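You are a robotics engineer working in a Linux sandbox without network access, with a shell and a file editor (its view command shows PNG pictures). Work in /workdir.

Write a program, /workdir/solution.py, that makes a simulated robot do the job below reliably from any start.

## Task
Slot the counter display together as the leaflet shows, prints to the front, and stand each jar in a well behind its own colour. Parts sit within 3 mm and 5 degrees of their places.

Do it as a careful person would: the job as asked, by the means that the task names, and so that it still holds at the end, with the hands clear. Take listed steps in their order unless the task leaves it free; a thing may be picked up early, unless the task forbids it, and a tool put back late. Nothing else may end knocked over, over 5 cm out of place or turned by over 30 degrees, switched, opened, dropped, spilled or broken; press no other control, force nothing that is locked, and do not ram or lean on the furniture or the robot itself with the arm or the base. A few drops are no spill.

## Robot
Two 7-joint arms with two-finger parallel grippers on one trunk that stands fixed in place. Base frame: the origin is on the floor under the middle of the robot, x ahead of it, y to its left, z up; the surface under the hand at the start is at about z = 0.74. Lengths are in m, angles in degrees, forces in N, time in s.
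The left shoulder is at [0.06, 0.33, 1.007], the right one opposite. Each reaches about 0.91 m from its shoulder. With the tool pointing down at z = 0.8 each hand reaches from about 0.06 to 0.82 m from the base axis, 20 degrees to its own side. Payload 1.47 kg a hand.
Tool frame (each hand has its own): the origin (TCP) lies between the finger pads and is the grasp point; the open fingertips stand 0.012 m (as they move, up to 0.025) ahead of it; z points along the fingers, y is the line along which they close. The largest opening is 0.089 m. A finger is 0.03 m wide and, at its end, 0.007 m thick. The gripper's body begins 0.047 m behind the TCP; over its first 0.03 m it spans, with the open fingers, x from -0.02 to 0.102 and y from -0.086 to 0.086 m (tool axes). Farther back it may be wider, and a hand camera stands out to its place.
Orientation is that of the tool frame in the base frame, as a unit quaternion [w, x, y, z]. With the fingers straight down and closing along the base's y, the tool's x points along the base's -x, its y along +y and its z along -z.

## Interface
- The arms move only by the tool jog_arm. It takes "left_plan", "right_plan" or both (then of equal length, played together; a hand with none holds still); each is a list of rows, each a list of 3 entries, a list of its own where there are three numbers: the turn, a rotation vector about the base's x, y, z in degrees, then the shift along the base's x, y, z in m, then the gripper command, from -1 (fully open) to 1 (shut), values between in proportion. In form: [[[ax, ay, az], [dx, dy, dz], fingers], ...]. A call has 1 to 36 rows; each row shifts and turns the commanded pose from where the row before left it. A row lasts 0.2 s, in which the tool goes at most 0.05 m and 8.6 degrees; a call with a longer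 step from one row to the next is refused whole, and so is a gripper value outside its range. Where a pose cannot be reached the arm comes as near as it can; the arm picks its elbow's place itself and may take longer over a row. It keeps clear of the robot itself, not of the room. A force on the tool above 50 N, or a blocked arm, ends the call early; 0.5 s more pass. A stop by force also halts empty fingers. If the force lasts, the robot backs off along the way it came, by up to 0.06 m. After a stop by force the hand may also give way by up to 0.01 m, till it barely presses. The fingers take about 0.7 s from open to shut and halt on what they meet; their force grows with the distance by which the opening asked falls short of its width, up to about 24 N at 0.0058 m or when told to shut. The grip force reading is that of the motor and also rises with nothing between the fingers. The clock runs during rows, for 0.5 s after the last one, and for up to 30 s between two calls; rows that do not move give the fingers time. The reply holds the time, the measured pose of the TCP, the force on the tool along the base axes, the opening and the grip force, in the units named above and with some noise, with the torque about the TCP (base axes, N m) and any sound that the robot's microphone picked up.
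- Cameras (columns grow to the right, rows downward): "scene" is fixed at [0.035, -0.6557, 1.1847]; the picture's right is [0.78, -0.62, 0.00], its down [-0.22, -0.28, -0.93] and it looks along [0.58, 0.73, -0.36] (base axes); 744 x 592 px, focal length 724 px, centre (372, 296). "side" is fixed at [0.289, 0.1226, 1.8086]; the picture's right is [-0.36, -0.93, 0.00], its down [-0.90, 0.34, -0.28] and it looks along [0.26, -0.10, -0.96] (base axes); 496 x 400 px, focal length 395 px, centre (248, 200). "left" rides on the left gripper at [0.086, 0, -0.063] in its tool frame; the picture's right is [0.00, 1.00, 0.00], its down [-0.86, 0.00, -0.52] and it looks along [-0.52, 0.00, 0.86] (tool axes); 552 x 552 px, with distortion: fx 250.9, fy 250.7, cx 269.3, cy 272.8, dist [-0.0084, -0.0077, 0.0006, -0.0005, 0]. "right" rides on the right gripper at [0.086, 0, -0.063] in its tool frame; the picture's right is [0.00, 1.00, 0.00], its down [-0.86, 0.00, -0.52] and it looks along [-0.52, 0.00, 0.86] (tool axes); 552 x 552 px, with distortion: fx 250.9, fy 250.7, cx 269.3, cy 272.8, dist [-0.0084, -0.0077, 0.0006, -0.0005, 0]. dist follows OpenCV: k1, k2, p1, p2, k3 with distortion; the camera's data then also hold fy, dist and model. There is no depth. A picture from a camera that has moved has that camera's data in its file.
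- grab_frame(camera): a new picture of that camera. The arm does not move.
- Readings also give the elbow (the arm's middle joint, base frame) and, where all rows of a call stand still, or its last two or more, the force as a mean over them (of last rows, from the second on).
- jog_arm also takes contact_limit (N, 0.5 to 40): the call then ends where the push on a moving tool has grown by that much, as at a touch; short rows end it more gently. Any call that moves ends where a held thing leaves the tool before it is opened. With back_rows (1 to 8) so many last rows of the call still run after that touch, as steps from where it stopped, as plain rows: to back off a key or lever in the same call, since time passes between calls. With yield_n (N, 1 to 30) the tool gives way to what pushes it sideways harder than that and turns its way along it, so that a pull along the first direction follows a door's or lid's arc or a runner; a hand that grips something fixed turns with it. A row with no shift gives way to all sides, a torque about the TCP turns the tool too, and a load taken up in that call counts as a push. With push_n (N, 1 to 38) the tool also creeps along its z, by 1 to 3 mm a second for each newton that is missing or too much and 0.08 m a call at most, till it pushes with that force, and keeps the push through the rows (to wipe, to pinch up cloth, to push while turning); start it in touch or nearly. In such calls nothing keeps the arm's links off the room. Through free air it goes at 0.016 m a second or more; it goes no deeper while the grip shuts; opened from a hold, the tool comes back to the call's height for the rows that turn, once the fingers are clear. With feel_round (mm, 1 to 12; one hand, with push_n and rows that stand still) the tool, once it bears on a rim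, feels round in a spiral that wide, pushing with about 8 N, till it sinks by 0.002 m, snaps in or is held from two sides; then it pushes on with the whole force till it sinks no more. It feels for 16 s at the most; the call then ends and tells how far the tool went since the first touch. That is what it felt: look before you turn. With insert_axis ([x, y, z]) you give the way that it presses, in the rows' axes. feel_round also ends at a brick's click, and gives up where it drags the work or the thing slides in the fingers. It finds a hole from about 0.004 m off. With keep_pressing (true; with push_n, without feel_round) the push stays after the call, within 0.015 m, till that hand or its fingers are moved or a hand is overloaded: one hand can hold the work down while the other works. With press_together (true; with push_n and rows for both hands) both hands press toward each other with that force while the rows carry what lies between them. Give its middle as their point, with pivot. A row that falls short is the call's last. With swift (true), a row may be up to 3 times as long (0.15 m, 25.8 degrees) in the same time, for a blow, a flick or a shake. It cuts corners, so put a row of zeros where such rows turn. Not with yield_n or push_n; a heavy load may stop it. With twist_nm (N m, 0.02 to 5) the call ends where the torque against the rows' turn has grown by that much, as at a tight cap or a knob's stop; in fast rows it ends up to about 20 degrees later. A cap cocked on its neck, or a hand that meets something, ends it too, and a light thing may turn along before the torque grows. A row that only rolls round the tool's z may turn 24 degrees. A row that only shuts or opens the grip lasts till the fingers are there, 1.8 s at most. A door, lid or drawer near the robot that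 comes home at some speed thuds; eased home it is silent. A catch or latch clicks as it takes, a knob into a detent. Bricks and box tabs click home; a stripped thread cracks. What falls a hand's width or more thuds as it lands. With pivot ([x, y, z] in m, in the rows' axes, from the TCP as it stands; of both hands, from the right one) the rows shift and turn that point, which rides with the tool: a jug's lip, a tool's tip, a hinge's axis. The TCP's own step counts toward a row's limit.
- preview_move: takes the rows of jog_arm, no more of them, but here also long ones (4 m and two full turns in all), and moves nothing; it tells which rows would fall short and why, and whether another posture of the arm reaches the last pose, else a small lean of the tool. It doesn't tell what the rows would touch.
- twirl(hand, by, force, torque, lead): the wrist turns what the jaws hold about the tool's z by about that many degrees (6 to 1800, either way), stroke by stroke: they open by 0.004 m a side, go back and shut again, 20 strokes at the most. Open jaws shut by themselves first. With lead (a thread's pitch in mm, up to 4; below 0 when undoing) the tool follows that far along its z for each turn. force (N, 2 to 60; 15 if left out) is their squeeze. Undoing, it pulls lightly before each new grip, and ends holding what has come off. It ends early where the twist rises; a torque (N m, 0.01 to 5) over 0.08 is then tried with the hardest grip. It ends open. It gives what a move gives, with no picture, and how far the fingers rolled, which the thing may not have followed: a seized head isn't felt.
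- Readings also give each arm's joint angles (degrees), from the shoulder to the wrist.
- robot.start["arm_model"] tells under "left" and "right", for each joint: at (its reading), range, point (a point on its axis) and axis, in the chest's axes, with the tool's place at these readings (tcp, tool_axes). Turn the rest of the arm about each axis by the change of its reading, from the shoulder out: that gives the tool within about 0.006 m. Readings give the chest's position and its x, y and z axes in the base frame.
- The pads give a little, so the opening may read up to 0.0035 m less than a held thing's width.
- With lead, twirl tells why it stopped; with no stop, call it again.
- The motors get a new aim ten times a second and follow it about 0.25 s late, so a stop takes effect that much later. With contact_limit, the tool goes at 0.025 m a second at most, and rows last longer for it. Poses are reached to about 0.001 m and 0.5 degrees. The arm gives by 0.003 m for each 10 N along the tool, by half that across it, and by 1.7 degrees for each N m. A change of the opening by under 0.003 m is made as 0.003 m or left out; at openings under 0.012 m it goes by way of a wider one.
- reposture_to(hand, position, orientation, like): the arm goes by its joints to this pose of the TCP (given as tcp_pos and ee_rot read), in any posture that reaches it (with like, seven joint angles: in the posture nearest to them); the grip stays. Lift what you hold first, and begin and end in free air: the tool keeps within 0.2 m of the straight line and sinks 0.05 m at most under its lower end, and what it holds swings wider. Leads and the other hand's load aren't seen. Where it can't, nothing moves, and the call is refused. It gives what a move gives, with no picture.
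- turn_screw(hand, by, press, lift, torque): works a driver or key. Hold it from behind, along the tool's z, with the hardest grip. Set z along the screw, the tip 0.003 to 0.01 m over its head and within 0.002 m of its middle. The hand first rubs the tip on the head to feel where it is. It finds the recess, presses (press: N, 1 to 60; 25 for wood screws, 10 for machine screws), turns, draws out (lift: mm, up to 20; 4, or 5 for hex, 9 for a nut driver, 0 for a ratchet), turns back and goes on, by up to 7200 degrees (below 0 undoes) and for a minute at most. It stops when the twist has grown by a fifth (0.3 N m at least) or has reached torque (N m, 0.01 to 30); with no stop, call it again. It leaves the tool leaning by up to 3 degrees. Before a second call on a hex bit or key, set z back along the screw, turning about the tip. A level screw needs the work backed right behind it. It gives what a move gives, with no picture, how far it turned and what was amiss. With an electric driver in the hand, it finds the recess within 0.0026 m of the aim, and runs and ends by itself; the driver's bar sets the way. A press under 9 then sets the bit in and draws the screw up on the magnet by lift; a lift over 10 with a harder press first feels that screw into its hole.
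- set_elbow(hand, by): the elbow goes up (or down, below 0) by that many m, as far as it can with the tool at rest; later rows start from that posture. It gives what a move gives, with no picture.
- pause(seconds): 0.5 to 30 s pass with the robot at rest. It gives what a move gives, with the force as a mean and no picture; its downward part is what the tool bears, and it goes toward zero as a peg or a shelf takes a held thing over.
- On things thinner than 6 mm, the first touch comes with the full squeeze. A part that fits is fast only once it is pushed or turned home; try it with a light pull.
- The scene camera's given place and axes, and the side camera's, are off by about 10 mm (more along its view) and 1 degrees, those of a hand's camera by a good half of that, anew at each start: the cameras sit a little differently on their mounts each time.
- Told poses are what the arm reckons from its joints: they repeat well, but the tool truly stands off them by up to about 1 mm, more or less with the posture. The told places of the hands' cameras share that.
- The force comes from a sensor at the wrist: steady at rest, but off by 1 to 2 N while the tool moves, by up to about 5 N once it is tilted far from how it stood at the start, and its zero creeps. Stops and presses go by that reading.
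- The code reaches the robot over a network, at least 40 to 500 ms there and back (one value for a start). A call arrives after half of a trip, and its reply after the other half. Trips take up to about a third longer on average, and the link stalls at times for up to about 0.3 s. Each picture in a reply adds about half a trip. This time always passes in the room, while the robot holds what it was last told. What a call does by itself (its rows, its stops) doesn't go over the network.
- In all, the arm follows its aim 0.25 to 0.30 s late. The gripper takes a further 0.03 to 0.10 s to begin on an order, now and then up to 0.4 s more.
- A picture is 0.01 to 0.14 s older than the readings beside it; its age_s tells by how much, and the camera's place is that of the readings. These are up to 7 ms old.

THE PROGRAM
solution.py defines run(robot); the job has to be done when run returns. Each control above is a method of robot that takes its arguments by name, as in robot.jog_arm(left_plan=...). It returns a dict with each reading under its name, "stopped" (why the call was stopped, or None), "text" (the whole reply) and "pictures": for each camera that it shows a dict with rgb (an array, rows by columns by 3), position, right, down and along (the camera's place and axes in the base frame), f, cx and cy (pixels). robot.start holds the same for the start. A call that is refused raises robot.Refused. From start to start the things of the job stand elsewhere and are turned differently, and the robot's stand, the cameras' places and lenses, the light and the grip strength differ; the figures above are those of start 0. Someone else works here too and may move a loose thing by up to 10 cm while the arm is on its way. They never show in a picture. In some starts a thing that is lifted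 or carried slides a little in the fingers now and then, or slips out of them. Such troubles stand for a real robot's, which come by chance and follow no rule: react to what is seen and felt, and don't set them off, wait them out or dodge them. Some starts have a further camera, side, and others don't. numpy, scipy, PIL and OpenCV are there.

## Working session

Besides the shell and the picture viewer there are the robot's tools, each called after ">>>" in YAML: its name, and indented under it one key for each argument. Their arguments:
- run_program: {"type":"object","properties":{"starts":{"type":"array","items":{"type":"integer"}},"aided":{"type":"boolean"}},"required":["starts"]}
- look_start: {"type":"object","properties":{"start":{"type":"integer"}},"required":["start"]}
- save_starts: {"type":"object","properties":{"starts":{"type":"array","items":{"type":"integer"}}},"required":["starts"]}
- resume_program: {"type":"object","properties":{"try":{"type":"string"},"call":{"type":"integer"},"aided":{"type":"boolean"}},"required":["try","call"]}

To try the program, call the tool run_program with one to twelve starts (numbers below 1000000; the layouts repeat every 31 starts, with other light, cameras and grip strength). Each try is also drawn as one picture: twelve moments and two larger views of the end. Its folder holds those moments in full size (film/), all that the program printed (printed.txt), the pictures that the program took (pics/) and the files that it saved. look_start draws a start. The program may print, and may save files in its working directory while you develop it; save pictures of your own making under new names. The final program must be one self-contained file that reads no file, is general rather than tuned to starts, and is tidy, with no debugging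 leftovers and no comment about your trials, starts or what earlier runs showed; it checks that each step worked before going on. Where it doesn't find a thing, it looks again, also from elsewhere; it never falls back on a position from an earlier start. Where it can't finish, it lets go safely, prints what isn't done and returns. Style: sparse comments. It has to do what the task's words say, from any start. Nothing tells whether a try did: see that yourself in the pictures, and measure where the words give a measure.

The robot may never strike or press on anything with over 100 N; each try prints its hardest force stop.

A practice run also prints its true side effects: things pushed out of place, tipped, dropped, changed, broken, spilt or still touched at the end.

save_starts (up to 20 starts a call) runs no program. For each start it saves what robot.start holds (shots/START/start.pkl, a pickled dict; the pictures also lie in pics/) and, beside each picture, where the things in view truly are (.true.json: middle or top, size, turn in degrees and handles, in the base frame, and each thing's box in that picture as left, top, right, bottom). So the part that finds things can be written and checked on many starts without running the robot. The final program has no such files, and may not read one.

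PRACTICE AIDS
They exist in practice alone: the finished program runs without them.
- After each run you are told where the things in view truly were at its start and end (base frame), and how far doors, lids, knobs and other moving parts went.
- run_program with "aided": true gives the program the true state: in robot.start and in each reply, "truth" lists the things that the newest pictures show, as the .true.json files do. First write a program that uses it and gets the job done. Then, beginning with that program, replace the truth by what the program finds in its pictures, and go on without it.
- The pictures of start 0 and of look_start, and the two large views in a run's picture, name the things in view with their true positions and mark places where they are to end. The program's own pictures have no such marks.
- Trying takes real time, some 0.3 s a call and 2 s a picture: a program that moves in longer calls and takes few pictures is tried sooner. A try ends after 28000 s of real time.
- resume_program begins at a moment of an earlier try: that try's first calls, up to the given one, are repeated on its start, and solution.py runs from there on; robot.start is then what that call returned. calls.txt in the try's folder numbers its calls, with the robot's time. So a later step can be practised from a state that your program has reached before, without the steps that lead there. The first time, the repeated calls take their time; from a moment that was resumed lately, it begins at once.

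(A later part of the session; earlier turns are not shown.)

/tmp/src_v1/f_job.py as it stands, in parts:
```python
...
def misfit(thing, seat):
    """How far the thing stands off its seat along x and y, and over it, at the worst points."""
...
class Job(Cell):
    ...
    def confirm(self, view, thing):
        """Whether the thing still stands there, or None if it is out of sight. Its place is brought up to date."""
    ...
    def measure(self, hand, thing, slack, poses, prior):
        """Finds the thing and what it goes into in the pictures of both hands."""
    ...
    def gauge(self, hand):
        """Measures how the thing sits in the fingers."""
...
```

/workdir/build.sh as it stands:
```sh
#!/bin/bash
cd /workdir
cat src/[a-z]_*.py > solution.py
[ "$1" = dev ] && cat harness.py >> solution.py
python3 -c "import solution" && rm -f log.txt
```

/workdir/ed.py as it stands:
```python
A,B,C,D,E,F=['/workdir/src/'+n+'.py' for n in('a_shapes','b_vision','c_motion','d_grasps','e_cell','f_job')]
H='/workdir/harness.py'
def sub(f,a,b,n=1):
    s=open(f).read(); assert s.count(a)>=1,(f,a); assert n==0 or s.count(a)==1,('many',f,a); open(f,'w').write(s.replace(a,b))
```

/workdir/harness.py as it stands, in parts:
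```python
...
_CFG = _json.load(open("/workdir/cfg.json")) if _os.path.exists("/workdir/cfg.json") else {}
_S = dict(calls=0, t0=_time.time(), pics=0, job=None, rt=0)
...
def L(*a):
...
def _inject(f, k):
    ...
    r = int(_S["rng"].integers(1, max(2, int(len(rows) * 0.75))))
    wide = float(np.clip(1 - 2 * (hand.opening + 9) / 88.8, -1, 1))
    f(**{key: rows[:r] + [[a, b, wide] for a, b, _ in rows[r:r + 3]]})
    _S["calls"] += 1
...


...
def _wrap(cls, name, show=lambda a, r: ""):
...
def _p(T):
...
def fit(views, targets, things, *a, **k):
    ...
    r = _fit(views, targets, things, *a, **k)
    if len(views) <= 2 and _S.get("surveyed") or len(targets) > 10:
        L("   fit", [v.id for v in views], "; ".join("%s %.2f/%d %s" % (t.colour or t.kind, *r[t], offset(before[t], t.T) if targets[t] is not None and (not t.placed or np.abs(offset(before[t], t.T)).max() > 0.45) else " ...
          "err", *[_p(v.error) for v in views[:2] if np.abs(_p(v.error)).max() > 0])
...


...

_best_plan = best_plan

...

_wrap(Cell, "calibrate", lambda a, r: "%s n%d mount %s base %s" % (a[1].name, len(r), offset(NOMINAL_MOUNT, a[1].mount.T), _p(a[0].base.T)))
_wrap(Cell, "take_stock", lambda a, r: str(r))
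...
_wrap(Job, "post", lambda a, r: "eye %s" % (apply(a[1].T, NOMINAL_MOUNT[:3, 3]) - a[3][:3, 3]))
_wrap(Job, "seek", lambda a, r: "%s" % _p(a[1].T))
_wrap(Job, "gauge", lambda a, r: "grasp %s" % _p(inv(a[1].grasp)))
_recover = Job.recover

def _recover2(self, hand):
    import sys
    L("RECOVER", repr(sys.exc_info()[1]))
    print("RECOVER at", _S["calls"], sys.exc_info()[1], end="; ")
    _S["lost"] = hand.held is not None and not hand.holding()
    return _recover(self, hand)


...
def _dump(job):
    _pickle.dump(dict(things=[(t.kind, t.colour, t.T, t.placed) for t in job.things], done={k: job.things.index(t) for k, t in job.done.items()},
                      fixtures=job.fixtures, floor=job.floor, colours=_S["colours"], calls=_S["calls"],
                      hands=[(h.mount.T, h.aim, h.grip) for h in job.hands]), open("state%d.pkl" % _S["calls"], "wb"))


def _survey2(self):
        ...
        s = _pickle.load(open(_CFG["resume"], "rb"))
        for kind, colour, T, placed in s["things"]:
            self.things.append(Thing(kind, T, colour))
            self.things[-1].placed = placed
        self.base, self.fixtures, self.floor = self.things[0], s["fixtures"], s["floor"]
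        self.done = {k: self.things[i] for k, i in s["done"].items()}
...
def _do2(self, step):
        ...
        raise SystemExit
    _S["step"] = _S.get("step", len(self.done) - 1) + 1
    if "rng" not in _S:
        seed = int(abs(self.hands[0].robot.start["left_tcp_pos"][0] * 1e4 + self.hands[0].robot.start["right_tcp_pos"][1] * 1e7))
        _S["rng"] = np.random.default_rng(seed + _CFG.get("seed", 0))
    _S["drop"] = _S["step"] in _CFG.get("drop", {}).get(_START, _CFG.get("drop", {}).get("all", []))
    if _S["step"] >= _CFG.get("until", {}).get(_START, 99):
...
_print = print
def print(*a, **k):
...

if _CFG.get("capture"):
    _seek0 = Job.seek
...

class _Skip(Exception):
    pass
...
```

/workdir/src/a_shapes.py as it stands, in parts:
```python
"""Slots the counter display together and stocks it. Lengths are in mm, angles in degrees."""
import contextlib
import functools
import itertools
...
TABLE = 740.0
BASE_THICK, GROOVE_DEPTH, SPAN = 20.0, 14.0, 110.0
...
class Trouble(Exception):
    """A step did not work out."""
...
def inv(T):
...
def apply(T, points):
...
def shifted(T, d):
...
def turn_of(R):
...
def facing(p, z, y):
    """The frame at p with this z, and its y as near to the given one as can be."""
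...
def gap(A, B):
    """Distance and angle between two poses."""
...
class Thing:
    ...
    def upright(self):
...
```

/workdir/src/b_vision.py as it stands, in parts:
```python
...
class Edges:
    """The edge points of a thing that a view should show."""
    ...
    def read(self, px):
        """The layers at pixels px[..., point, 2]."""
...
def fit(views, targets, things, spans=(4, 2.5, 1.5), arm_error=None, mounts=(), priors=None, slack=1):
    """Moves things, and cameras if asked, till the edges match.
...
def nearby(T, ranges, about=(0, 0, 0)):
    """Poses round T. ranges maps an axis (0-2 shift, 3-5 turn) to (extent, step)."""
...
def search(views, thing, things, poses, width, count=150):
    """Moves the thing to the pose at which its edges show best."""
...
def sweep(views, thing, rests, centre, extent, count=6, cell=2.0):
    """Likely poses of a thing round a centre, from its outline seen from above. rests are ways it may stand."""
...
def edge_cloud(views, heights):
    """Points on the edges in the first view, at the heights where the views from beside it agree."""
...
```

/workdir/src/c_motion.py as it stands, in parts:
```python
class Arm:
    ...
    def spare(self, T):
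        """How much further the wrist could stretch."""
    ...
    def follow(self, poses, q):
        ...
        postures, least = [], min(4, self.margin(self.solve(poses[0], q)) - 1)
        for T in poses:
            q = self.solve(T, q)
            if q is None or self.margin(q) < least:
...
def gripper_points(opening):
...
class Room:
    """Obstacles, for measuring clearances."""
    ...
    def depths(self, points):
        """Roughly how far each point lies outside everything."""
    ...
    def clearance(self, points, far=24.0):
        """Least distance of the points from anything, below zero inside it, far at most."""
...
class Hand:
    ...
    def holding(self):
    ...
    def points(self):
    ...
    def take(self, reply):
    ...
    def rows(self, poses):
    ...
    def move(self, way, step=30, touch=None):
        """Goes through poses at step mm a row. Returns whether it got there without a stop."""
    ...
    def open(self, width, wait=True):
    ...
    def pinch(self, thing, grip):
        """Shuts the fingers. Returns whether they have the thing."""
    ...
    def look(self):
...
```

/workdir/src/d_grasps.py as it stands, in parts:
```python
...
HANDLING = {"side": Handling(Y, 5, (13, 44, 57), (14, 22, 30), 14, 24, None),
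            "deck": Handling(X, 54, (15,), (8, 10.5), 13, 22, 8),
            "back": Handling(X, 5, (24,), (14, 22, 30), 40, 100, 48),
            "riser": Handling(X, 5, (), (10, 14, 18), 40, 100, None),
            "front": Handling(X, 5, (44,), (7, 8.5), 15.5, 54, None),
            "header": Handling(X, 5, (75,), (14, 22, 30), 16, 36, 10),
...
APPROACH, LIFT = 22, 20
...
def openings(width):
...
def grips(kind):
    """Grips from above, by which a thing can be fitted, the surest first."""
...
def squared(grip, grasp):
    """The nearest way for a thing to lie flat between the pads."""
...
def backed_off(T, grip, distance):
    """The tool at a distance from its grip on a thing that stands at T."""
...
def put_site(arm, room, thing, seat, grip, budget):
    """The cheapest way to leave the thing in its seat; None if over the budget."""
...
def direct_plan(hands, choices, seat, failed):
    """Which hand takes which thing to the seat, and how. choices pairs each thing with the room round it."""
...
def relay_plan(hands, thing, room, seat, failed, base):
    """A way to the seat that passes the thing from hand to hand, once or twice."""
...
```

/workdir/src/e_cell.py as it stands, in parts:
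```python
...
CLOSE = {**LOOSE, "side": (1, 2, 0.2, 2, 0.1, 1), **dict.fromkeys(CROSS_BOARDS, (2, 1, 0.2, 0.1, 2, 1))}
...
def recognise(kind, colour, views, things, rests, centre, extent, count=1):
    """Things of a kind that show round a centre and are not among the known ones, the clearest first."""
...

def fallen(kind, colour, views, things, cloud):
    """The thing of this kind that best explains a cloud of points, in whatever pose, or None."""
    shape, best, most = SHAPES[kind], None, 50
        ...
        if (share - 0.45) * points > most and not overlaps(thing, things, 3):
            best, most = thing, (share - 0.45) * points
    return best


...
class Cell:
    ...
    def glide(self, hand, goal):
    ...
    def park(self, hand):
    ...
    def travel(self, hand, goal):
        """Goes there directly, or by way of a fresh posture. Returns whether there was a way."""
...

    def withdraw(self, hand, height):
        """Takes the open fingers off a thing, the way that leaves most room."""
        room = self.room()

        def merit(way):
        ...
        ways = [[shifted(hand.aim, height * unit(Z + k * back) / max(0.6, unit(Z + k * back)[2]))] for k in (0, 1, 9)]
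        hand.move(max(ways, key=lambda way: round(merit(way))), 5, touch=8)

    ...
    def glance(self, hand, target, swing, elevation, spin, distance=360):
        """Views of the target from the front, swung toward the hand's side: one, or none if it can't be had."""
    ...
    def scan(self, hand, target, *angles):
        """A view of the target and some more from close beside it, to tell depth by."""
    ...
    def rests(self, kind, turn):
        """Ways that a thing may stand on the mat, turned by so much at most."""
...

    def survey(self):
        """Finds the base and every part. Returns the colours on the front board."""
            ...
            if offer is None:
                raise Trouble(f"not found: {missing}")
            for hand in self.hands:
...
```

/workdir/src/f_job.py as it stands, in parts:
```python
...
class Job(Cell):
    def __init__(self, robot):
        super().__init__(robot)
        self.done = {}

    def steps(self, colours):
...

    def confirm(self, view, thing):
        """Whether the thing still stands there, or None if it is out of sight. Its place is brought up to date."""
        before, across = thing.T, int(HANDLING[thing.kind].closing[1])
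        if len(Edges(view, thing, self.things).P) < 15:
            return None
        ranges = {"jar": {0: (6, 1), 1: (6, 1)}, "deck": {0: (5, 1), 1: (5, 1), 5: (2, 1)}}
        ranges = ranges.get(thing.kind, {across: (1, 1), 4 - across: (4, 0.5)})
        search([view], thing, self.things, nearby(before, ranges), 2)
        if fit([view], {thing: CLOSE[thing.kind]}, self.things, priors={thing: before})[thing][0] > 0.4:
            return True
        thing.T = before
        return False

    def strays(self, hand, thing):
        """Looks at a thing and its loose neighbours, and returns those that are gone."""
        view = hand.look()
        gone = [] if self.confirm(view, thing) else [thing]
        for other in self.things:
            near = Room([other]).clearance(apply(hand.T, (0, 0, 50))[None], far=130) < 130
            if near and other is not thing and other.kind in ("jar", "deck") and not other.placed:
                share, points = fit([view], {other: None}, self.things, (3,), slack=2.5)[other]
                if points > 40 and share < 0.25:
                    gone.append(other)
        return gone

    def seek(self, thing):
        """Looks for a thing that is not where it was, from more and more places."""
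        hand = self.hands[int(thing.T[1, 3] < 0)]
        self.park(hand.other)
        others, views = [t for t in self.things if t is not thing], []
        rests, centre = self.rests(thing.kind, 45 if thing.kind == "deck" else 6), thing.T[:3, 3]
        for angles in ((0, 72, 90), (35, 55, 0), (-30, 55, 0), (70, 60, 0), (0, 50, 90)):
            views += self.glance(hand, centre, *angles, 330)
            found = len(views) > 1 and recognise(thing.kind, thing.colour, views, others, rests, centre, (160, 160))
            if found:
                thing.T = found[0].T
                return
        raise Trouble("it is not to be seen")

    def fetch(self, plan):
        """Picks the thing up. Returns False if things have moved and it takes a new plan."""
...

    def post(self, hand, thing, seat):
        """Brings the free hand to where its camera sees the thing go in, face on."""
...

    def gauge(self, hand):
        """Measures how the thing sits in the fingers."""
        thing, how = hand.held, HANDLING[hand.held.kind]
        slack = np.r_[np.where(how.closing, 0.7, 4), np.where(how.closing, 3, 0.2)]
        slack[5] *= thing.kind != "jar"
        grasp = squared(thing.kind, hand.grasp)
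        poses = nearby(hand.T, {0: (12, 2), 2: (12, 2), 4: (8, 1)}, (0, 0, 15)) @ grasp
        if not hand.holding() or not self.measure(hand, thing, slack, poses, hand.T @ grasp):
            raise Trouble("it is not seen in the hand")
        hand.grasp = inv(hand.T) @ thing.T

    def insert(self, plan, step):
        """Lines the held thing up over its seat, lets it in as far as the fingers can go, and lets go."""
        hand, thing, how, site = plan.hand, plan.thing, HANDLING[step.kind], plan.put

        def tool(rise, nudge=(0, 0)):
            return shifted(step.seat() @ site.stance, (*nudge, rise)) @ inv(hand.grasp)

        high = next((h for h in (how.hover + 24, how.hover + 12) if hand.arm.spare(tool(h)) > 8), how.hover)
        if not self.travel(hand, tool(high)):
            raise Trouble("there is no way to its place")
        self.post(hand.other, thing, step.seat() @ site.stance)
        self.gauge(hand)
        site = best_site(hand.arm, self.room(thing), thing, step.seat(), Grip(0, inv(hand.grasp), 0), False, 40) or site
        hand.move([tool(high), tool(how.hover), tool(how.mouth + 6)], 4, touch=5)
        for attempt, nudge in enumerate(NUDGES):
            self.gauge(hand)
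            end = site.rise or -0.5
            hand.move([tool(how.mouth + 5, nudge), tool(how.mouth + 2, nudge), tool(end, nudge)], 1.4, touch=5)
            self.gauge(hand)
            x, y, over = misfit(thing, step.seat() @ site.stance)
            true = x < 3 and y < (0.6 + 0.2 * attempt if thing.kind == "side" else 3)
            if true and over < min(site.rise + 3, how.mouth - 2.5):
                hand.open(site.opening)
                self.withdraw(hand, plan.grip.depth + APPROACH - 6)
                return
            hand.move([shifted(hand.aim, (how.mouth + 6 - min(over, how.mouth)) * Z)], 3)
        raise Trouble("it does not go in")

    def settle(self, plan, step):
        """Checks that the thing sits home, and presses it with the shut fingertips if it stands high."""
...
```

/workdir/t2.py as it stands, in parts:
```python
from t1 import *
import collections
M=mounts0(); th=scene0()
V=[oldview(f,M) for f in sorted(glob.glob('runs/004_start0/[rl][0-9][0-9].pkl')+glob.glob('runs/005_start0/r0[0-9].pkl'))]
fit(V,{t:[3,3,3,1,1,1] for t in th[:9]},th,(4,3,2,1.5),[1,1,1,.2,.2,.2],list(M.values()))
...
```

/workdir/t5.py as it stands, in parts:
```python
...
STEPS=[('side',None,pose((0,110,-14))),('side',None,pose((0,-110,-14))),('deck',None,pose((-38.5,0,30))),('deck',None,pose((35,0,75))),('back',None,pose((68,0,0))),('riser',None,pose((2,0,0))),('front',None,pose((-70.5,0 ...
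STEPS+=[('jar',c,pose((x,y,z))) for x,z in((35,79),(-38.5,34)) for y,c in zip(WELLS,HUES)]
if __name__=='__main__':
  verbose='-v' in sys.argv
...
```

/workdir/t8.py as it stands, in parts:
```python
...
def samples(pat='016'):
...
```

```bash
cd /workdir && python3 - <<'EOF'
from ed import *
s=open(F).read()
head=s[:s.index("    def confirm(self, view, thing):")]
head=head.replace("""        self.done = {}
""","""        self.done, self.failed = {}, collections.defaultdict(list)
""")
post=s[s.index("    def post(self, hand, thing, seat):"):s.index("    def gauge(self, hand):")]
new=head+'''    def confirm(self, view, thing):
        """Whether the thing still stands there, as far as the view tells. Its place is brought up to date."""
        before, across = thing.T, int(HANDLING[thing.kind].closing[1])
        if len(Edges(view, thing, self.things).P) < 15:
            return True
        ranges = {"jar": {0: (6, 1), 1: (6, 1)}, "deck": {0: (5, 1), 1: (5, 1), 5: (2, 1)}}
        ranges, slack = ranges.get(thing.kind, {across: (1, 1), 4 - across: (4, 0.5)}), CLOSE[thing.kind]
        if self.astray(thing):
            ranges, slack = dict.fromkeys(range(3), (3, 1.5)), (1.5, 1.5, 1.5, 1, 1, thing.kind != "jar")
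        search([view], thing, self.things, nearby(before, ranges), 2)
        if fit([view], {thing: slack}, self.things, priors={thing: before})[thing][0] > 0.4:
            return True
        thing.T = before
        return False

    def strays(self, hand, thing):
        """Looks at a thing and its loose neighbours, and returns those that are gone."""
        view, ahead = hand.look(), apply(hand.T, [(0, 0, 50)])
        near = [t for t in self.things if t is not thing and t.kind in ("jar", "deck") and not t.placed
                and Room([t]).clearance(ahead, far=130) < 130]
        return [thing] * (not self.confirm(view, thing)) + self.missing([view], near)

    def fetch(self, leg):
        """Picks the thing up. Returns False if things have moved and it takes a new plan."""
        hand, thing, above = leg.hand, leg.thing, leg.grip.depth + APPROACH

        def tool(distance):
            return backed_off(thing.T @ leg.take.stance, leg.grip, distance)

        self.park(hand.other)
        if not self.travel(hand, tool(above)):
            raise Trouble("there is no way to it")
        hand.open(leg.take.opening)
        gone = self.strays(hand, thing)
        if gone:
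            self.seek(gone)
            return False
        if hand.move([tool(above), tool(0)], 4, touch=6) and self.confirm(hand.look(), thing):
            if leg.grip.depth < 4:
                hand.move([tool(-1)], 2)
            if gap(hand.T, tool(0))[0] < 4 and hand.pinch(thing, leg.grip):
                thing.places.append(hand.T @ hand.grasp)
                if not self.withdraw(hand, LIFT, 15):
                    raise Trouble("it does not lift")
                return True
            hand.open(leg.take.opening)
        hand.move([tool(above)], 4, touch=8)
        self.seek([thing])
        raise Trouble("it could not be gripped")

    def hand_over(self, giver, taker):
        """Passes the held thing to the other hand."""
        hand, thing, above = taker.hand, taker.thing, taker.grip.depth + APPROACH

        def tool(distance):
            return backed_off(thing.T @ taker.take.stance, taker.grip, distance)

        self.park(hand)
        if not self.travel(giver.hand, giver.put @ inv(giver.hand.grasp)):
            raise Trouble("there is no way to the other hand")
        if not any(self.travel(hand, tool(above + more)) for more in (30, 55, 85)):
            raise Trouble("the other hand can't come to it")
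        hand.open(taker.take.opening)
        for distance in (above - 8, 0):
            self.gauge(giver.hand)
            reached = hand.move([tool(above - 8), tool(distance)], 5, touch=5)
        if reached and hand.pinch(thing, taker.grip):
            giver.hand.open(openings(giver.grip.width)[1])
            hand, taker = giver.hand, giver
        else:
            hand.open(taker.take.opening)
        away = thing.T[:3, :3] @ (taker.take.stance[:3, :3] @ taker.grip.out)
        hand.move([shifted(hand.aim, (taker.grip.depth + APPROACH + 45) * away)], 6, touch=8)
        self.park(hand)
        if giver.hand.held:
            raise Trouble("the other hand could not grip it")

'''+post+'''    def gauge(self, hand):
        """Measures how the thing sits in the fingers."""
        if not hand.holding():
            raise Trouble("it has slipped out")
        thing, closing = hand.held, np.abs(hand.hold.tool[:3, 1]).round()
        firm = closing @ HANDLING[thing.kind].closing
        slack = np.r_[np.where(closing, 0.7, 4), np.where(closing, 3, 0.2 if firm else 2.5)]
        slack[5] *= thing.kind != "jar"
        grasp = squared(hand.hold, hand.grasp) if firm else hand.grasp
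        poses = nearby(hand.T, {0: (12, 2), 2: (12, 2), 4: (8, 1)}, (0, 0, 15))
        if not firm:
            poses = np.vstack([poses, nearby(hand.T, {3: (8, 1), 4: (20, 1.5), 5: (4, 1)}, (0, 0, 20))])
        if not self.measure(hand, thing, slack, poses @ grasp, hand.T @ grasp):
            raise Trouble("it is not seen in the hand")
        hand.grasp = inv(hand.T) @ thing.T

    def insert(self, leg, step):
        """Lines the held thing up over its seat, lets it in as far as the fingers can go, and lets go."""
        hand, thing, how, site = leg.hand, leg.thing, HANDLING[step.kind], leg.put

        def tool(rise, nudge=(0, 0)):
            return shifted(step.seat() @ site.stance, (*nudge, rise)) @ inv(hand.grasp)

        extra = (8,) if step.kind == "jar" else (24, 12)
        high = how.hover + next((h for h in extra if hand.arm.spare(tool(how.hover + h)) > 8), 0)
        if step.kind == "jar":
            across = apply(inv(self.base.T), [thing.T[:3, 3], step.seat()[:3, 3]])[:, 1]
            if abs(across[0]) > 170:
                self.glide(hand, shifted(tool(high), (170 * np.sign(across[0]) - across[1]) * self.base.T[:3, 1]))
        if not self.travel(hand, tool(high)):
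            raise Trouble("there is no way to its place")
        self.post(hand.other, thing, step.seat() @ site.stance)
        self.gauge(hand)
        site = put_site(hand.arm, self.room(thing), thing, step.seat(), leg.grip._replace(tool=inv(hand.grasp)), 40) or site
        hand.move([tool(high), tool(how.hover), tool(how.mouth + 6)], 4, touch=5)
        for attempt, nudge in enumerate(NUDGES):
            self.gauge(hand)
            end = site.rise or -0.5
            hand.move([tool(how.mouth + 5, nudge), tool(how.mouth + 2, nudge), tool(end, nudge)], 1.4, touch=5)
            self.gauge(hand)
            x, y, over = misfit(thing, step.seat() @ site.stance)
            in_line = x < 3 and y < (0.6 + 0.2 * attempt if thing.kind == "side" else 3)
            if in_line and over < min(site.rise + 3, how.mouth - 2.5):
                hand.open(site.opening)
                self.withdraw(hand, leg.grip.depth + APPROACH - 6)
                return
            hand.move([shifted(hand.aim, (how.mouth + 6 - min(over, how.mouth)) * Z)], 3)
        raise Trouble("it does not go in")

    def settle(self, leg, step):
        """Checks that the thing sits home, and presses it with the shut fingertips if it stands high."""
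        hand, thing, how = leg.hand, leg.thing, HANDLING[step.kind]
        slack = (1.5, 1.5, 6, 1.5, 1.5, 0.7 * (thing.kind != "jar"))
        for force in (6, 12, None):
            poses = np.array([shifted(thing.T, -h * Z) for h in np.arange(max(0, misfit(thing, step.seat())[2]) + 2)])
            if not self.measure(hand, thing, slack, poses, thing.T):
                break
            x, y, over = misfit(thing, step.seat())
            if max(x, y) > 3 or over > how.mouth:
                break
            if over < 2:
                return
            if force:
                home = shifted(thing.T @ inv(hand.grasp), (leg.grip.depth - over - 1) * Z)
                hand.open(0)
                hand.move([shifted(home, (over + 6) * Z), home], 1.4, touch=force)
                hand.move([shifted(home, (APPROACH - 4) * Z)], 4)
        raise Trouble("it does not sit right")

    def put_back(self, hand):
        """Sets the held thing down where it has rested before, or else right under the hand."""
        thing, opening = hand.held, openings(hand.hold.width)[0]
        self.park(hand.other)
        for goal in (T @ inv(hand.grasp) for T in thing.places[::-1]):
            room = self.room(thing)
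            if room.clearance(apply(goal, gripper_points(opening))) > -1 and self.travel(hand, shifted(goal, LIFT * Z)):
                hand.move([shifted(goal, -Z)], 1.5, touch=5)
                break
        else:
            hand.move([shifted(hand.aim, (TABLE - apply(thing.T, thing.shape.points)[:, 2].min()) * Z)], 4, touch=5)
        hand.open(opening)
        self.withdraw(hand, 45)

    def recover(self):
        """Frees the hands after a step went wrong, and finds what they have dropped."""
        for hand in self.hands:
            if hand.holding():
                with contextlib.suppress(Trouble):
                    self.put_back(hand)
            if hand.held and not hand.holding():
                thing, hand.held = hand.held, None
                self.withdraw(hand, 50)
                self.seek([thing])
        for name, thing in list(self.done.items()):
            if not thing.placed:
                del self.done[name]

    def plan(self, step):
        """A way to do the step; one that clears up a fallen thing comes first."""
        things = [t for t in self.things if (t.kind, t.colour) == (step.kind, step.colour) and not t.placed]
        seat, failed = step.seat(), self.failed[step.name]
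        for group in (*([t] for t in things if self.astray(t)), [t for t in things if not self.astray(t)]):
            legs = group and direct_plan(self.hands, [(t, self.room(t)) for t in group], seat, failed)
            if group and (not legs or legs[0].cost > 20):
                legs = relay_plan(self.hands, group[0], self.room(group[0]), seat, failed, self.base.T[:3, 3]) or legs
            if legs:
                return legs
        raise Trouble("no grip fits" if things else "it is not to be seen")

    def do(self, step):
        """Makes several attempts at a step."""
        for attempts_left in range(4, -1, -1):
            legs = self.plan(step)
            try:
                if self.fetch(legs[0]):
                    for giver, taker in zip(legs, legs[1:]):
                        self.hand_over(giver, taker)
                    self.insert(legs[-1], step)
                    self.settle(legs[-1], step)
                    legs[0].thing.placed, self.done[step.name] = True, legs[0].thing
                    return
            except Trouble:
                self.failed[step.name] += legs
                self.recover()
                if not attempts_left:
                    raise


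def run(robot):
    job, steps = Job(robot), None
    try:
        steps = job.steps(job.survey())
    except Trouble as trouble:
        print(f"Nothing is done: {trouble}.")
    for _, stage in itertools.groupby(steps or (), key=lambda step: (step.kind, step.name.split(" in ")[-1] * (step.kind == "jar"))):
        stage = list(stage)
        for step in 2 * stage:
            try:
                if step.name not in job.done:
                    job.do(step)
            except Trouble as trouble:
                print(f"Trouble with the {step.name}: {trouble}.")
        if step.kind != "jar" and any(step.name not in job.done for step in stage):
            break
    for hand in job.hands:
        with contextlib.suppress(Trouble):
            job.park(hand)
    for step in steps or ():
        if step.name not in job.done:
            print(f"Not done: the {step.name}.")
'''
open(F,'w').write(new)
sub(A,"import contextlib\n","import collections\nimport contextlib\n")
sub(E,'''    def withdraw(self, hand, height):
        """Takes the open fingers off a thing, the way that leaves most room."""
        room = self.room()
''','''    def withdraw(self, hand, height, touch=8):
        """Goes up, or back along the fingers, whichever leaves more room."""
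        room = self.room(hand.held)
''')
sub(E,"        hand.move(max(ways, key=lambda way: round(merit(way))), 5, touch=8)","        return hand.move(max(ways, key=lambda way: round(merit(way))), 5, touch)")
sub(E,'''    def survey(self):''','''    def astray(self, thing):
        return not thing.upright() or abs(thing.T[2, 3] - self.base.T[2, 3] + BASE_THICK) > 4

    def missing(self, views, things):
        """Those things that the views should show and don't."""
        found = fit(views, dict.fromkeys(things), self.things, (3,), slack=2.5)
        return [t for t in things if found[t][1] > 40 * len(views) and found[t][0] < 0.25]

    def inspect(self, centre):
        """Views of a place, and the points in them that no known thing explains."""
        hand = self.hands[int(centre[1] < 0)]
        self.park(hand.other)
        views = self.scan(hand, centre, 0, 72, 90)
        cloud = edge_cloud(views, np.arange(TABLE - 6, TABLE + 200, 3)) if len(views) > 2 else np.zeros((0, 3))
        for angles in ((40, 55, 0), (-30, 55, 0)):
            views += self.glance(hand, centre, *angles, 330)
        return views, cloud[cloud[:, 0] < self.base.T[0, 3] + 150]

    def seek(self, lost):
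        """Looks for things that are not where they were, further and further round."""
        first = np.r_[lost[0].T[:2, 3], TABLE + 30]
        others = [apply(self.base.T, (x, y, 0)) for x in (-110, 20) for y in range(-400, 401, 200)]
        for centre in (first, *sorted(others, key=lambda p: np.linalg.norm(p - first))):
            self.things = [t for t in self.things if t not in lost]
            views, cloud = self.inspect(centre)
            near = [t for t in self.things if np.linalg.norm(t.T[:2, 3] - centre[:2]) < 250]
            lost += self.missing(views, [t for t in near if t.kind == "jar" or not t.placed and t is not self.base])
            self.things = [t for t in self.things if t not in lost]
            for thing in lost if views else ():
                loose = cloud[Room(self.things, self.fixtures[1:], TABLE).depths(cloud) > 3]
                standing = sweep(views, thing, self.rests(thing.kind, 45 if thing.kind == "deck" else 6), centre, (170, 170), 4)
                T = fallen(thing.kind, thing.colour, views, self.things, loose, standing)
                if T is not None:
                    thing.placed &= gap(thing.T, T)[0] < 3
                    thing.T = T
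                    self.things.append(thing)
            lost = [t for t in lost if t not in self.things]
            if not lost:
                return
        for thing in lost:
            thing.placed = False

    def survey(self):''')
sub(E,'''def fallen(kind, colour, views, things, cloud):
    """The thing of this kind that best explains a cloud of points, in whatever pose, or None."""''','''def fallen(kind, colour, views, things, cloud, guesses):
    """The pose, of any sort, in which a thing of this kind best explains a cloud of points, or None."""''')
sub(E,"    for T in poses:\n        thing = Thing(kind, T, colour)","    for T in poses + guesses:\n        thing = Thing(kind, T, colour)")
sub(E,'''            best, most = thing, (share - 0.45) * points
    return best
''','''            best, most = thing.T, (share - 0.45) * points
    if colour and best is not None:
        return facing(best[:3, 3], best[:3, 2], np.cross(best[:3, 2], 0.3 * X - Z))
    return best
''')
EOF
grep -n "def fit" -A12 src/b_vision.py | head -30
```

```text
206:def fit(views, targets, things, spans=(4, 2.5, 1.5), arm_error=None, mounts=(), priors=None, slack=1):
207-    """Moves things, and cameras if asked, till the edges match.
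208-
209-    targets maps each thing to how far it may be off in its own axes (None: it stays).
210-    Returns for each the share of its edge points that were found within slack pixels, and their number.
211-    """
212-    free = [(t, "T", np.array(s, float)) for t, s in targets.items() if s is not None]
213-    free += [(m, "T", np.array([7, 7, 7, 0.7, 0.7, 0.7])) for m in mounts]
214-    free += [(v, "error", np.array(arm_error, float)) for v in views if arm_error is not None]
215-    start = [np.eye(4) if key == "error" else (priors or {}).get(item, item.T) for item, key, _ in free]
216-    column = {item: slice(6 * i, 6 * i + 6) for i, (item, _, _) in enumerate(free)}
217-    stiffness = np.hstack([np.maximum(s, 1e-3) ** -2.0 for _, _, s in free] or [[]])
218-    for span in spans:
```

```bash
cd /workdir && python3 - <<'EOF'
from ed import *
sub(E,'''                standing = sweep(views, thing, self.rests(thing.kind, 45 if thing.kind == "deck" else 6), centre, (170, 170), 4)
                T = fallen(thing.kind, thing.colour, views, self.things, loose, standing)
''','''                rests = self.rests(thing.kind, 45 if thing.kind == "deck" else 6)
                standing = recognise(thing.kind, thing.colour, views, self.things, rests, centre, (170, 170))
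                T = fallen(thing.kind, thing.colour, views, self.things, loose, [t.T for t in standing])
''')
s=open(F).read()
a,b=s.index("    def put_back(self, hand):"),s.index("    def plan(self, step):")
s=s[:a]+'''    def put_back(self, hand):
        """Sets the held thing down where it has rested before, or else right under the hand."""
        thing, opening, end = hand.held, openings(hand.hold.width)[0], None
        for goal in (T @ inv(hand.grasp) for T in thing.places[::-1]):
            if end is None and hand.holding() and self.room(thing).clearance(apply(goal, gripper_points(opening))) > -1:
                with contextlib.suppress(Trouble):
                    self.park(hand.other)
                    end = shifted(goal, -Z) if self.travel(hand, shifted(goal, LIFT * Z)) else None
        if hand.holding():
            lowest = apply(thing.T, thing.shape.points)[:, 2].min()
            hand.move([shifted(hand.aim, (TABLE - lowest) * Z) if end is None else end], 2, touch=5)
            hand.open(opening)

    def recover(self):
        """Frees the hands after a step went wrong, and finds what they had."""
        for hand in self.hands:
            thing = hand.held
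            if thing:
                self.put_back(hand)
                hand.held = None
                self.withdraw(hand, 50)
                self.seek([thing])
        self.done = {name: thing for name, thing in self.done.items() if thing.placed}

'''+s[b:]
open(F,'w').write(s)

s=open(H).read()
s=s.replace("[[a, b, wide] for a, b, _ in rows[r:r + 3]]})","[[a, b, wide] for a, b, _ in rows[r:r + 3]] + [[[0, 0, 0], [0, 0, 0], wide]] * 3})")
s=s.replace("hand.opening + 9","hand.opening + 12")
a,b=s.index("_best_plan = best_plan"),s.index("_wrap(Cell, \"calibrate\"")
s=s[:a]+'''def _legs(a, legs):
    out = ["thing %s" % _p(legs[0].thing.T)]
    for p in legs:
        out.append("%s c%.1f w%d tip %s z %s y %s take w%d %s" % (p.hand.name, p.cost, p.grip.width, apply(p.grip.tool, (0, 0, 24.7)), p.grip.tool[:3, 2], p.grip.tool[:3, 1], p.take.opening, turn_of(p.take.stance))
                   + (" put h%.1f %s" % (p.put.rise, turn_of(p.put.stance)) if p is legs[-1] else " meet %s" % _p(p.put)))
    if len(legs) > 1:
        _print("relay%d" % len(legs), end="; ")
    return "\\n      ".join(out)


_wrap(Job, "plan", _legs)
_fallen = fallen


def fallen(kind, colour, views, things, cloud, guesses):
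    t = _time.process_time()
    T = _fallen(kind, colour, views, things, cloud, guesses)
    thing = Thing(kind, np.eye(4) if T is None else T, colour)
    names = {'side': 'side board', 'deck': 'deck', 'front': 'front board', 'riser': 'riser', 'back': 'back board', 'header': 'header'}
    true = {tuple(x["centre"]): x for v in views for x in v.truth or [] if (colour or names[kind]) in x["name"]}
    c = apply(thing.T, (thing.shape.points.min(0) + thing.shape.points.max(0)) / 2)
    L("FALLEN", colour or kind, "NONE" if T is None else "%s tilt %d" % (c, np.degrees(np.arccos(T[2, 2]))), "true", [(np.round(np.array(k) * 1e3).tolist(), x.get("tilt")) for k, x in true.items()],
      [v.id for v in views], "cpu %.1f" % (_time.process_time() - t))
    _pickle.dump(dict(views=[_view(v) for v in views], things=[(t.kind, t.colour, t.T, t.placed, t is thing) for t in (*things, thing)], fixtures=_S["job"].fixtures, cloud=cloud, guesses=guesses),
                 open("fit%d.pkl" % _S["calls"], "wb"))
    return T


def _view(v):
    return dict(id=v.id, tool=v.tool, mount=v.mount.T, error=v.error, hands=v.hands, f=v.f, centre=v.centre, dist=v.dist, truth=v.truth)


'''+s[b:]
s=s.replace('''_wrap(Job, "seek", lambda a, r: "%s" % _p(a[1].T))\n''','''_wrap(Job, "seek", lambda a, r: "%s" % [t.colour or t.kind for t in a[1]])
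_wrap(Job, "hand_over")
_wrap(Job, "put_back")
''')
s=s.replace('''def _recover2(self, hand):''','''def _recover2(self):''').replace('''    print("RECOVER at", _S["calls"], sys.exc_info()[1], end="; ")
    _S["lost"] = hand.held is not None and not hand.holding()
    return _recover(self, hand)''','''    print("R%d:%s" % (_S["calls"], "".join(w[0] for w in str(sys.exc_info()[1]).split())), end="; ")
    return _recover(self)''')
s=s.replace("things=[(t.kind, t.colour, t.T, t.placed) for t in job.things], done","things=[(t.kind, t.colour, t.T, t.placed) for t in job.things], places=[t.places for t in job.things], done")
s=s.replace("fixtures=job.fixtures, floor=job.floor, colours","fixtures=job.fixtures, leaflet=job.leaflet, colours")
s=s.replace('''        for kind, colour, T, placed in s["things"]:''','''        for (kind, colour, T, placed), places in zip(s["things"], s["places"]):''')
s=s.replace('''            self.things[-1].placed = placed\n''','''            self.things[-1].placed, self.things[-1].places = placed, places\n''')
s=s.replace('''self.base, self.fixtures, self.floor = self.things[0], s["fixtures"], s["floor"]''','''self.base, self.fixtures, self.leaflet = self.things[0], s["fixtures"], s["leaflet"]''')
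a,b=s.index('if _CFG.get("capture"):'),s.index("class _Skip")
s=s[:a]+s[b:]
s=s.replace('''    _S["step"] = _S.get("step", len(self.done) - 1) + 1
''','''    fresh = step.name not in _S.setdefault("seen", set())
    _S["seen"].add(step.name)
    _S["step"] = _S.get("step", len(self.done) - 1) + fresh
''').replace('''    _S["drop"] = _S["step"] in''','''    _S["drop"] = fresh and _S["step"] in''')
s=s.replace('''        L("   fit", [v.id''','''        L("   fit", [v.id''')
s=s.replace('''    if len(views) <= 2 and _S.get("surveyed") or len(targets) > 10:
        L("   fit"''','''    if len(views) <= 2 and _S.get("surveyed") and targets or len(targets) > 10 and not _S.get("surveyed"):
        L("   fit"''')
open(H,'w').write(s)
EOF
cat > t14.py <<'EOF'
"""offline: plans for the fallen samples of run 016 / synthetic"""
from t8 import *
import t5
for run,n,k in samples('016'):
    if len(sys.argv)>1 and k not in sys.argv[1:]: continue
    views,things,t,r=loadcap(run,n); t0=time.time()
    j=t5.job(int(run.split('start')[1][:-1])); j.base=base=[o for o in things if o.kind=='base'][0]
    cloud = edge_cloud(views[:r['n']], np.arange(TABLE - 6, TABLE + 200, 3))
    cloud = cloud[(Room(things,j.fixtures[1:],TABLE).depths(cloud) > 3)&(cloud[:,0]<base.T[0,3]+150)]
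    T=fallen(k,t.colour,views,things,cloud,[])
    if T is None: print(run,n,k,'not found'); continue
    pickle.dump((int(run.split('start')[1][:-1]),[(o.kind,o.colour,o.T,o.placed) for o in things],(k,t.colour,T)),open('v/case_%s_%d.pkl'%(run[:-1],n),'wb'))
    print(run,n,k,apply(inv(base.T)@T,t.shape.middle).round(),(inv(base.T)@T)[:3,2].round(2))
EOF
python3 t14.py
```

```text
016_start0/ 122 side [ 18. -79.   3.] [-0.02  1.   -0.  ]
016_start1/ 148 side [  21. -132.    3.] [-0.01  1.    0.  ]
016_start10/ 178 deck [-114.    0.   -2.] [-0.42 -0.    0.91]
016_start15/ 319 header [-21. 227.  29.] [0.18 0.02 0.98]
016_start15/ 357 jar [  46. -257.   -1.] [ 0.96  0.28 -0.03]
016_start15/ 393 jar [-155. -474.  -10.] [ 0.02 -1.   -0.  ]
016_start15/ 488 jar [  46. -257.   -2.] [ 0.96  0.29 -0.04]
016_start15/ 540 jar [ -51. -250.    9.] [ 0.05 -0.02  1.  ]
016_start15/ 576 jar [ -38. -157.   13.] [-0.02 -0.97  0.25]
016_start3/ 199 deck [-42. 117.  63.] [-0.01 -0.09  1.  ]
016_start4/ 233 back not found
016_start4/ 269 riser not found
016_start4/ 305 front [-106.  283.    4.] [ 0. -0.  1.]
016_start4/ 343 jar [  -2. -224.   -0.] [-1.    0.03  0.02]
016_start4/ 413 jar [-118. -202.   -0.] [-0.26 -0.96  0.04]
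016_start4/ 476 jar [ -82. -211.   -2.] [-0.73 -0.69 -0.01]
016_start4/ 539 jar [ -42. -173.   23.] [ 0.03 -0.    1.  ]
016_start6/ 339 front [-126.  201.  -17.] [-1. -0. -0.]
016_start6/ 375 header [ 23. 238.  -6.] [ 1.   -0.05  0.01]
016_start6/ 441 jar [-102. -258.   -2.] [-0.95  0.32  0.03]
016_start6/ 503 jar [-148. -327.    7.] [0.02 0.02 1.  ]
016_start6/ 566 jar [-102. -258.   -2.] [-0.95  0.31  0.04]
016_start6/ 628 jar [  21. -312.    8.] [ 0.02 -0.    1.  ]
016_start9/ 218 deck [-150.    0.  -12.] [ 0. -0. -1.]
```

```bash
cd /workdir && cat > t15.py <<'EOF'
"""offline: plans for saved fallen cases"""
from t5 import *
def show(legs):
    return ' | '.join("%s c%.1f w%d tip%s z%s y%s o%d%s"%(p.hand.name[0],p.cost,p.grip.width,apply(p.grip.tool,(0,0,24.7)).round(),p.grip.tool[:3,2].round(1),p.grip.tool[:3,1].round(),p.take.opening,
        ' h%.0f'%p.put.rise if p is legs[-1] else ' meet%s'%p.put[:3,3].round()) for p in legs).replace('. ',' ').replace('.]',']').replace('  ',' ').replace('-0 ','0 ').replace('-0]','0]')
def plan(j,t,S):
    t0=time.time(); seat=j.base.T@S
    legs=direct_plan(j.hands,[(t,j.room(t))],seat,[]); t1=time.time()
    if not legs or legs[0].cost>20: legs=relay_plan(j.hands,t,j.room(t),seat,[],j.base.T[:3,3]) or legs
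    return legs,'%.0f+%.0fs'%(t1-t0,time.time()-t1)
def seat_for(j,k,c):
    for kk,cc,S in STEPS:
        if (kk,cc)==(k,c) and not any(o.kind==k and o.placed and gap(o.T,j.base.T@S)[0]<8 for o in j.things): return S
if __name__=='__main__':
  for f in sorted(glob.glob('v/case_*.pkl')):
    i,th,(k,c,T)=pickle.load(open(f,'rb'))
    if len(sys.argv)>1 and k not in sys.argv[1:]: continue
    j=job(i); j.things=[]
    for kk,cc,TT,p in th: j.things.append(Thing(kk,TT,cc)); j.things[-1].placed=p
    j.base=[o for o in j.things if o.kind=='base'][0]; t=Thing(k,T,c); j.things.append(t)
    legs,tm=plan(j,t,seat_for(j,k,c))
    print(f[11:-4],k,tm,show(legs) if legs else 'NONE',flush=True)
EOF
python3 t15.py jar > v/o1.txt 2>&1 & python3 t15.py side deck front header; wait; cat v/o1.txt
```

```text
start0_122 side 1+3s r c5.4 w57 tip[-37  4 28] z[0 1 0] y[ 0 0 -1] o79 meet[579 -33 853] | l c1.0 w5 tip[15 0 59] z[ 0 0 -1] y[ 0 -1 0] o36 h0
start10_178 deck 2+0s l c6.4 w54 tip[ 0 -21  5] z[ 0 0 -1] y[-1 0 0] o76 h0
start15_319 header 0+0s l c1.6 w5 tip[ 0 0 60] z[0 -0.3 -1 ] y[ 1 0 0] o36 h0
start1_148 side 1+2s l c5.6 w57 tip[-37  4 28] z[0 1 0] y[0 0 1] o79 meet[554 15 834] | r c1.0 w5 tip[15 0 59] z[ 0 0 -1] y[0 1 0] o36 h0
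start3_199 deck 1+0s l c3.4 w54 tip[ 0 -20  2] z[ 0  0.3 -1 ] y[-1 0 0] o76 h0
start4_305 front 0+0s l c7.4 w5 tip[ 0 0 37] z[ 0 0 -1] y[1 0 0] o36 h11
start6_339 front 0+4s l c5.1 w44 tip[ -2 -32 22] z[-1 0 0] y[ 0 0 -1] o66 meet[ 592 -148 853] | r c7.0 w5 tip[ 0 21 37] z[ 0 0 -1] y[-1 0 0] o36 h11
start6_375 header 1+3s l c3.3 w75 tip[11 20 53] z[1 0.3 0 ] y[0 0 1] o88 meet[572 205 890] | r c3.3 w5 tip[ 0 -42 58] z[ 0  0.9 -0.5] y[1 0 0] o36 h0
start9_218 deck 2+11s r c3.1 w54 tip[ 0 32 9] z[0 0 1] y[1 0 0] o66 meet[597 -1 950] | l c2.1 w54 tip[ 0 -1 3] z[0 -0.5 -0.9] y[-1 0 0] o76 h0
start15_357 jar 1+2s r c2.4 w36 tip[10 0 12] z[1 0 0] y[0 -1 0] o58 meet[500 -22 860] | l c1.3 w36 tip[ 0 0 35] z[ 0 0 -1] y[0 1 0] o58 h0
start15_393 jar 2+0s r c7.8 w36 tip[ 6 0 35] z[ 0.7 0 -0.7] y[0 1 0] o58 h0
start15_488 jar 1+2s r c2.6 w36 tip[10 0 12] z[1 0 0] y[0 -1 0] o58 meet[ 440 -192 810] | l c1.3 w36 tip[ 0 0 35] z[ 0 0 -1] y[0 1 0] o58 h0
start15_540 jar 1+0s r c4.7 w36 tip[ 0 0 45] z[ 0 0 -1] y[0 1 0] o58 h6
start15_576 jar 1+0s r c3.9 w36 tip[ 2 0 35] z[ 0.3 0 -1 ] y[0 1 0] o58 h0
start4_343 jar 1+0s r c10.5 w36 tip[ 8 0 41] z[ 1  0 -0.3] y[0 1 0] o58 h6
start4_413 jar 0+3s r c2.1 w36 tip[10 0 20] z[1 0 0] y[0 1 0] o58 meet[ 586 -203 864] | l c3.7 w36 tip[ 4 0 45] z[ 0.5 0 -0.9] y[0 1 0] o58 h3
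start4_476 jar 1+0s r c9.9 w36 tip[ 8 0 45] z[ 1  0 -0.3] y[0 1 0] o58 h4
start4_539 jar 1+0s r c7.4 w36 tip[ 2 0 45] z[ 0.3 0 -1 ] y[ 0 -1 0] o58 h7
start6_441 jar 1+0s l c11.4 w36 tip[ 8 0 45] z[ 1  0 -0.3] y[0 1 0] o48 h4
start6_503 jar 1+0s r c5.7 w36 tip[ 2 0 45] z[ 0.3 0 -1 ] y[0 1 0] o58 h6
start6_566 jar 0+2s r c2.2 w36 tip[10 0 20] z[1 0 0] y[0 1 0] o58 meet[ 533 -119 806] | l c4.3 w36 tip[ 2 0 45] z[ 0.3 0 -1 ] y[0 1 0] o58 h6
start6_628 jar 1+0s r c5.1 w36 tip[ 2 0 45] z[ 0.3 0 -1 ] y[0 1 0] o58 h6
```

```bash
cd /workdir && echo '{"drop": {"5":[], "17":[], "0":[0,1,9], "1":[1,3,12], "6":[6,7,8], "15":[8,10,12,14], "4":[9,11,13,15], "9":[2,8,13]}}' > cfg.json && ./build.sh dev
```

```text
(no output)
```

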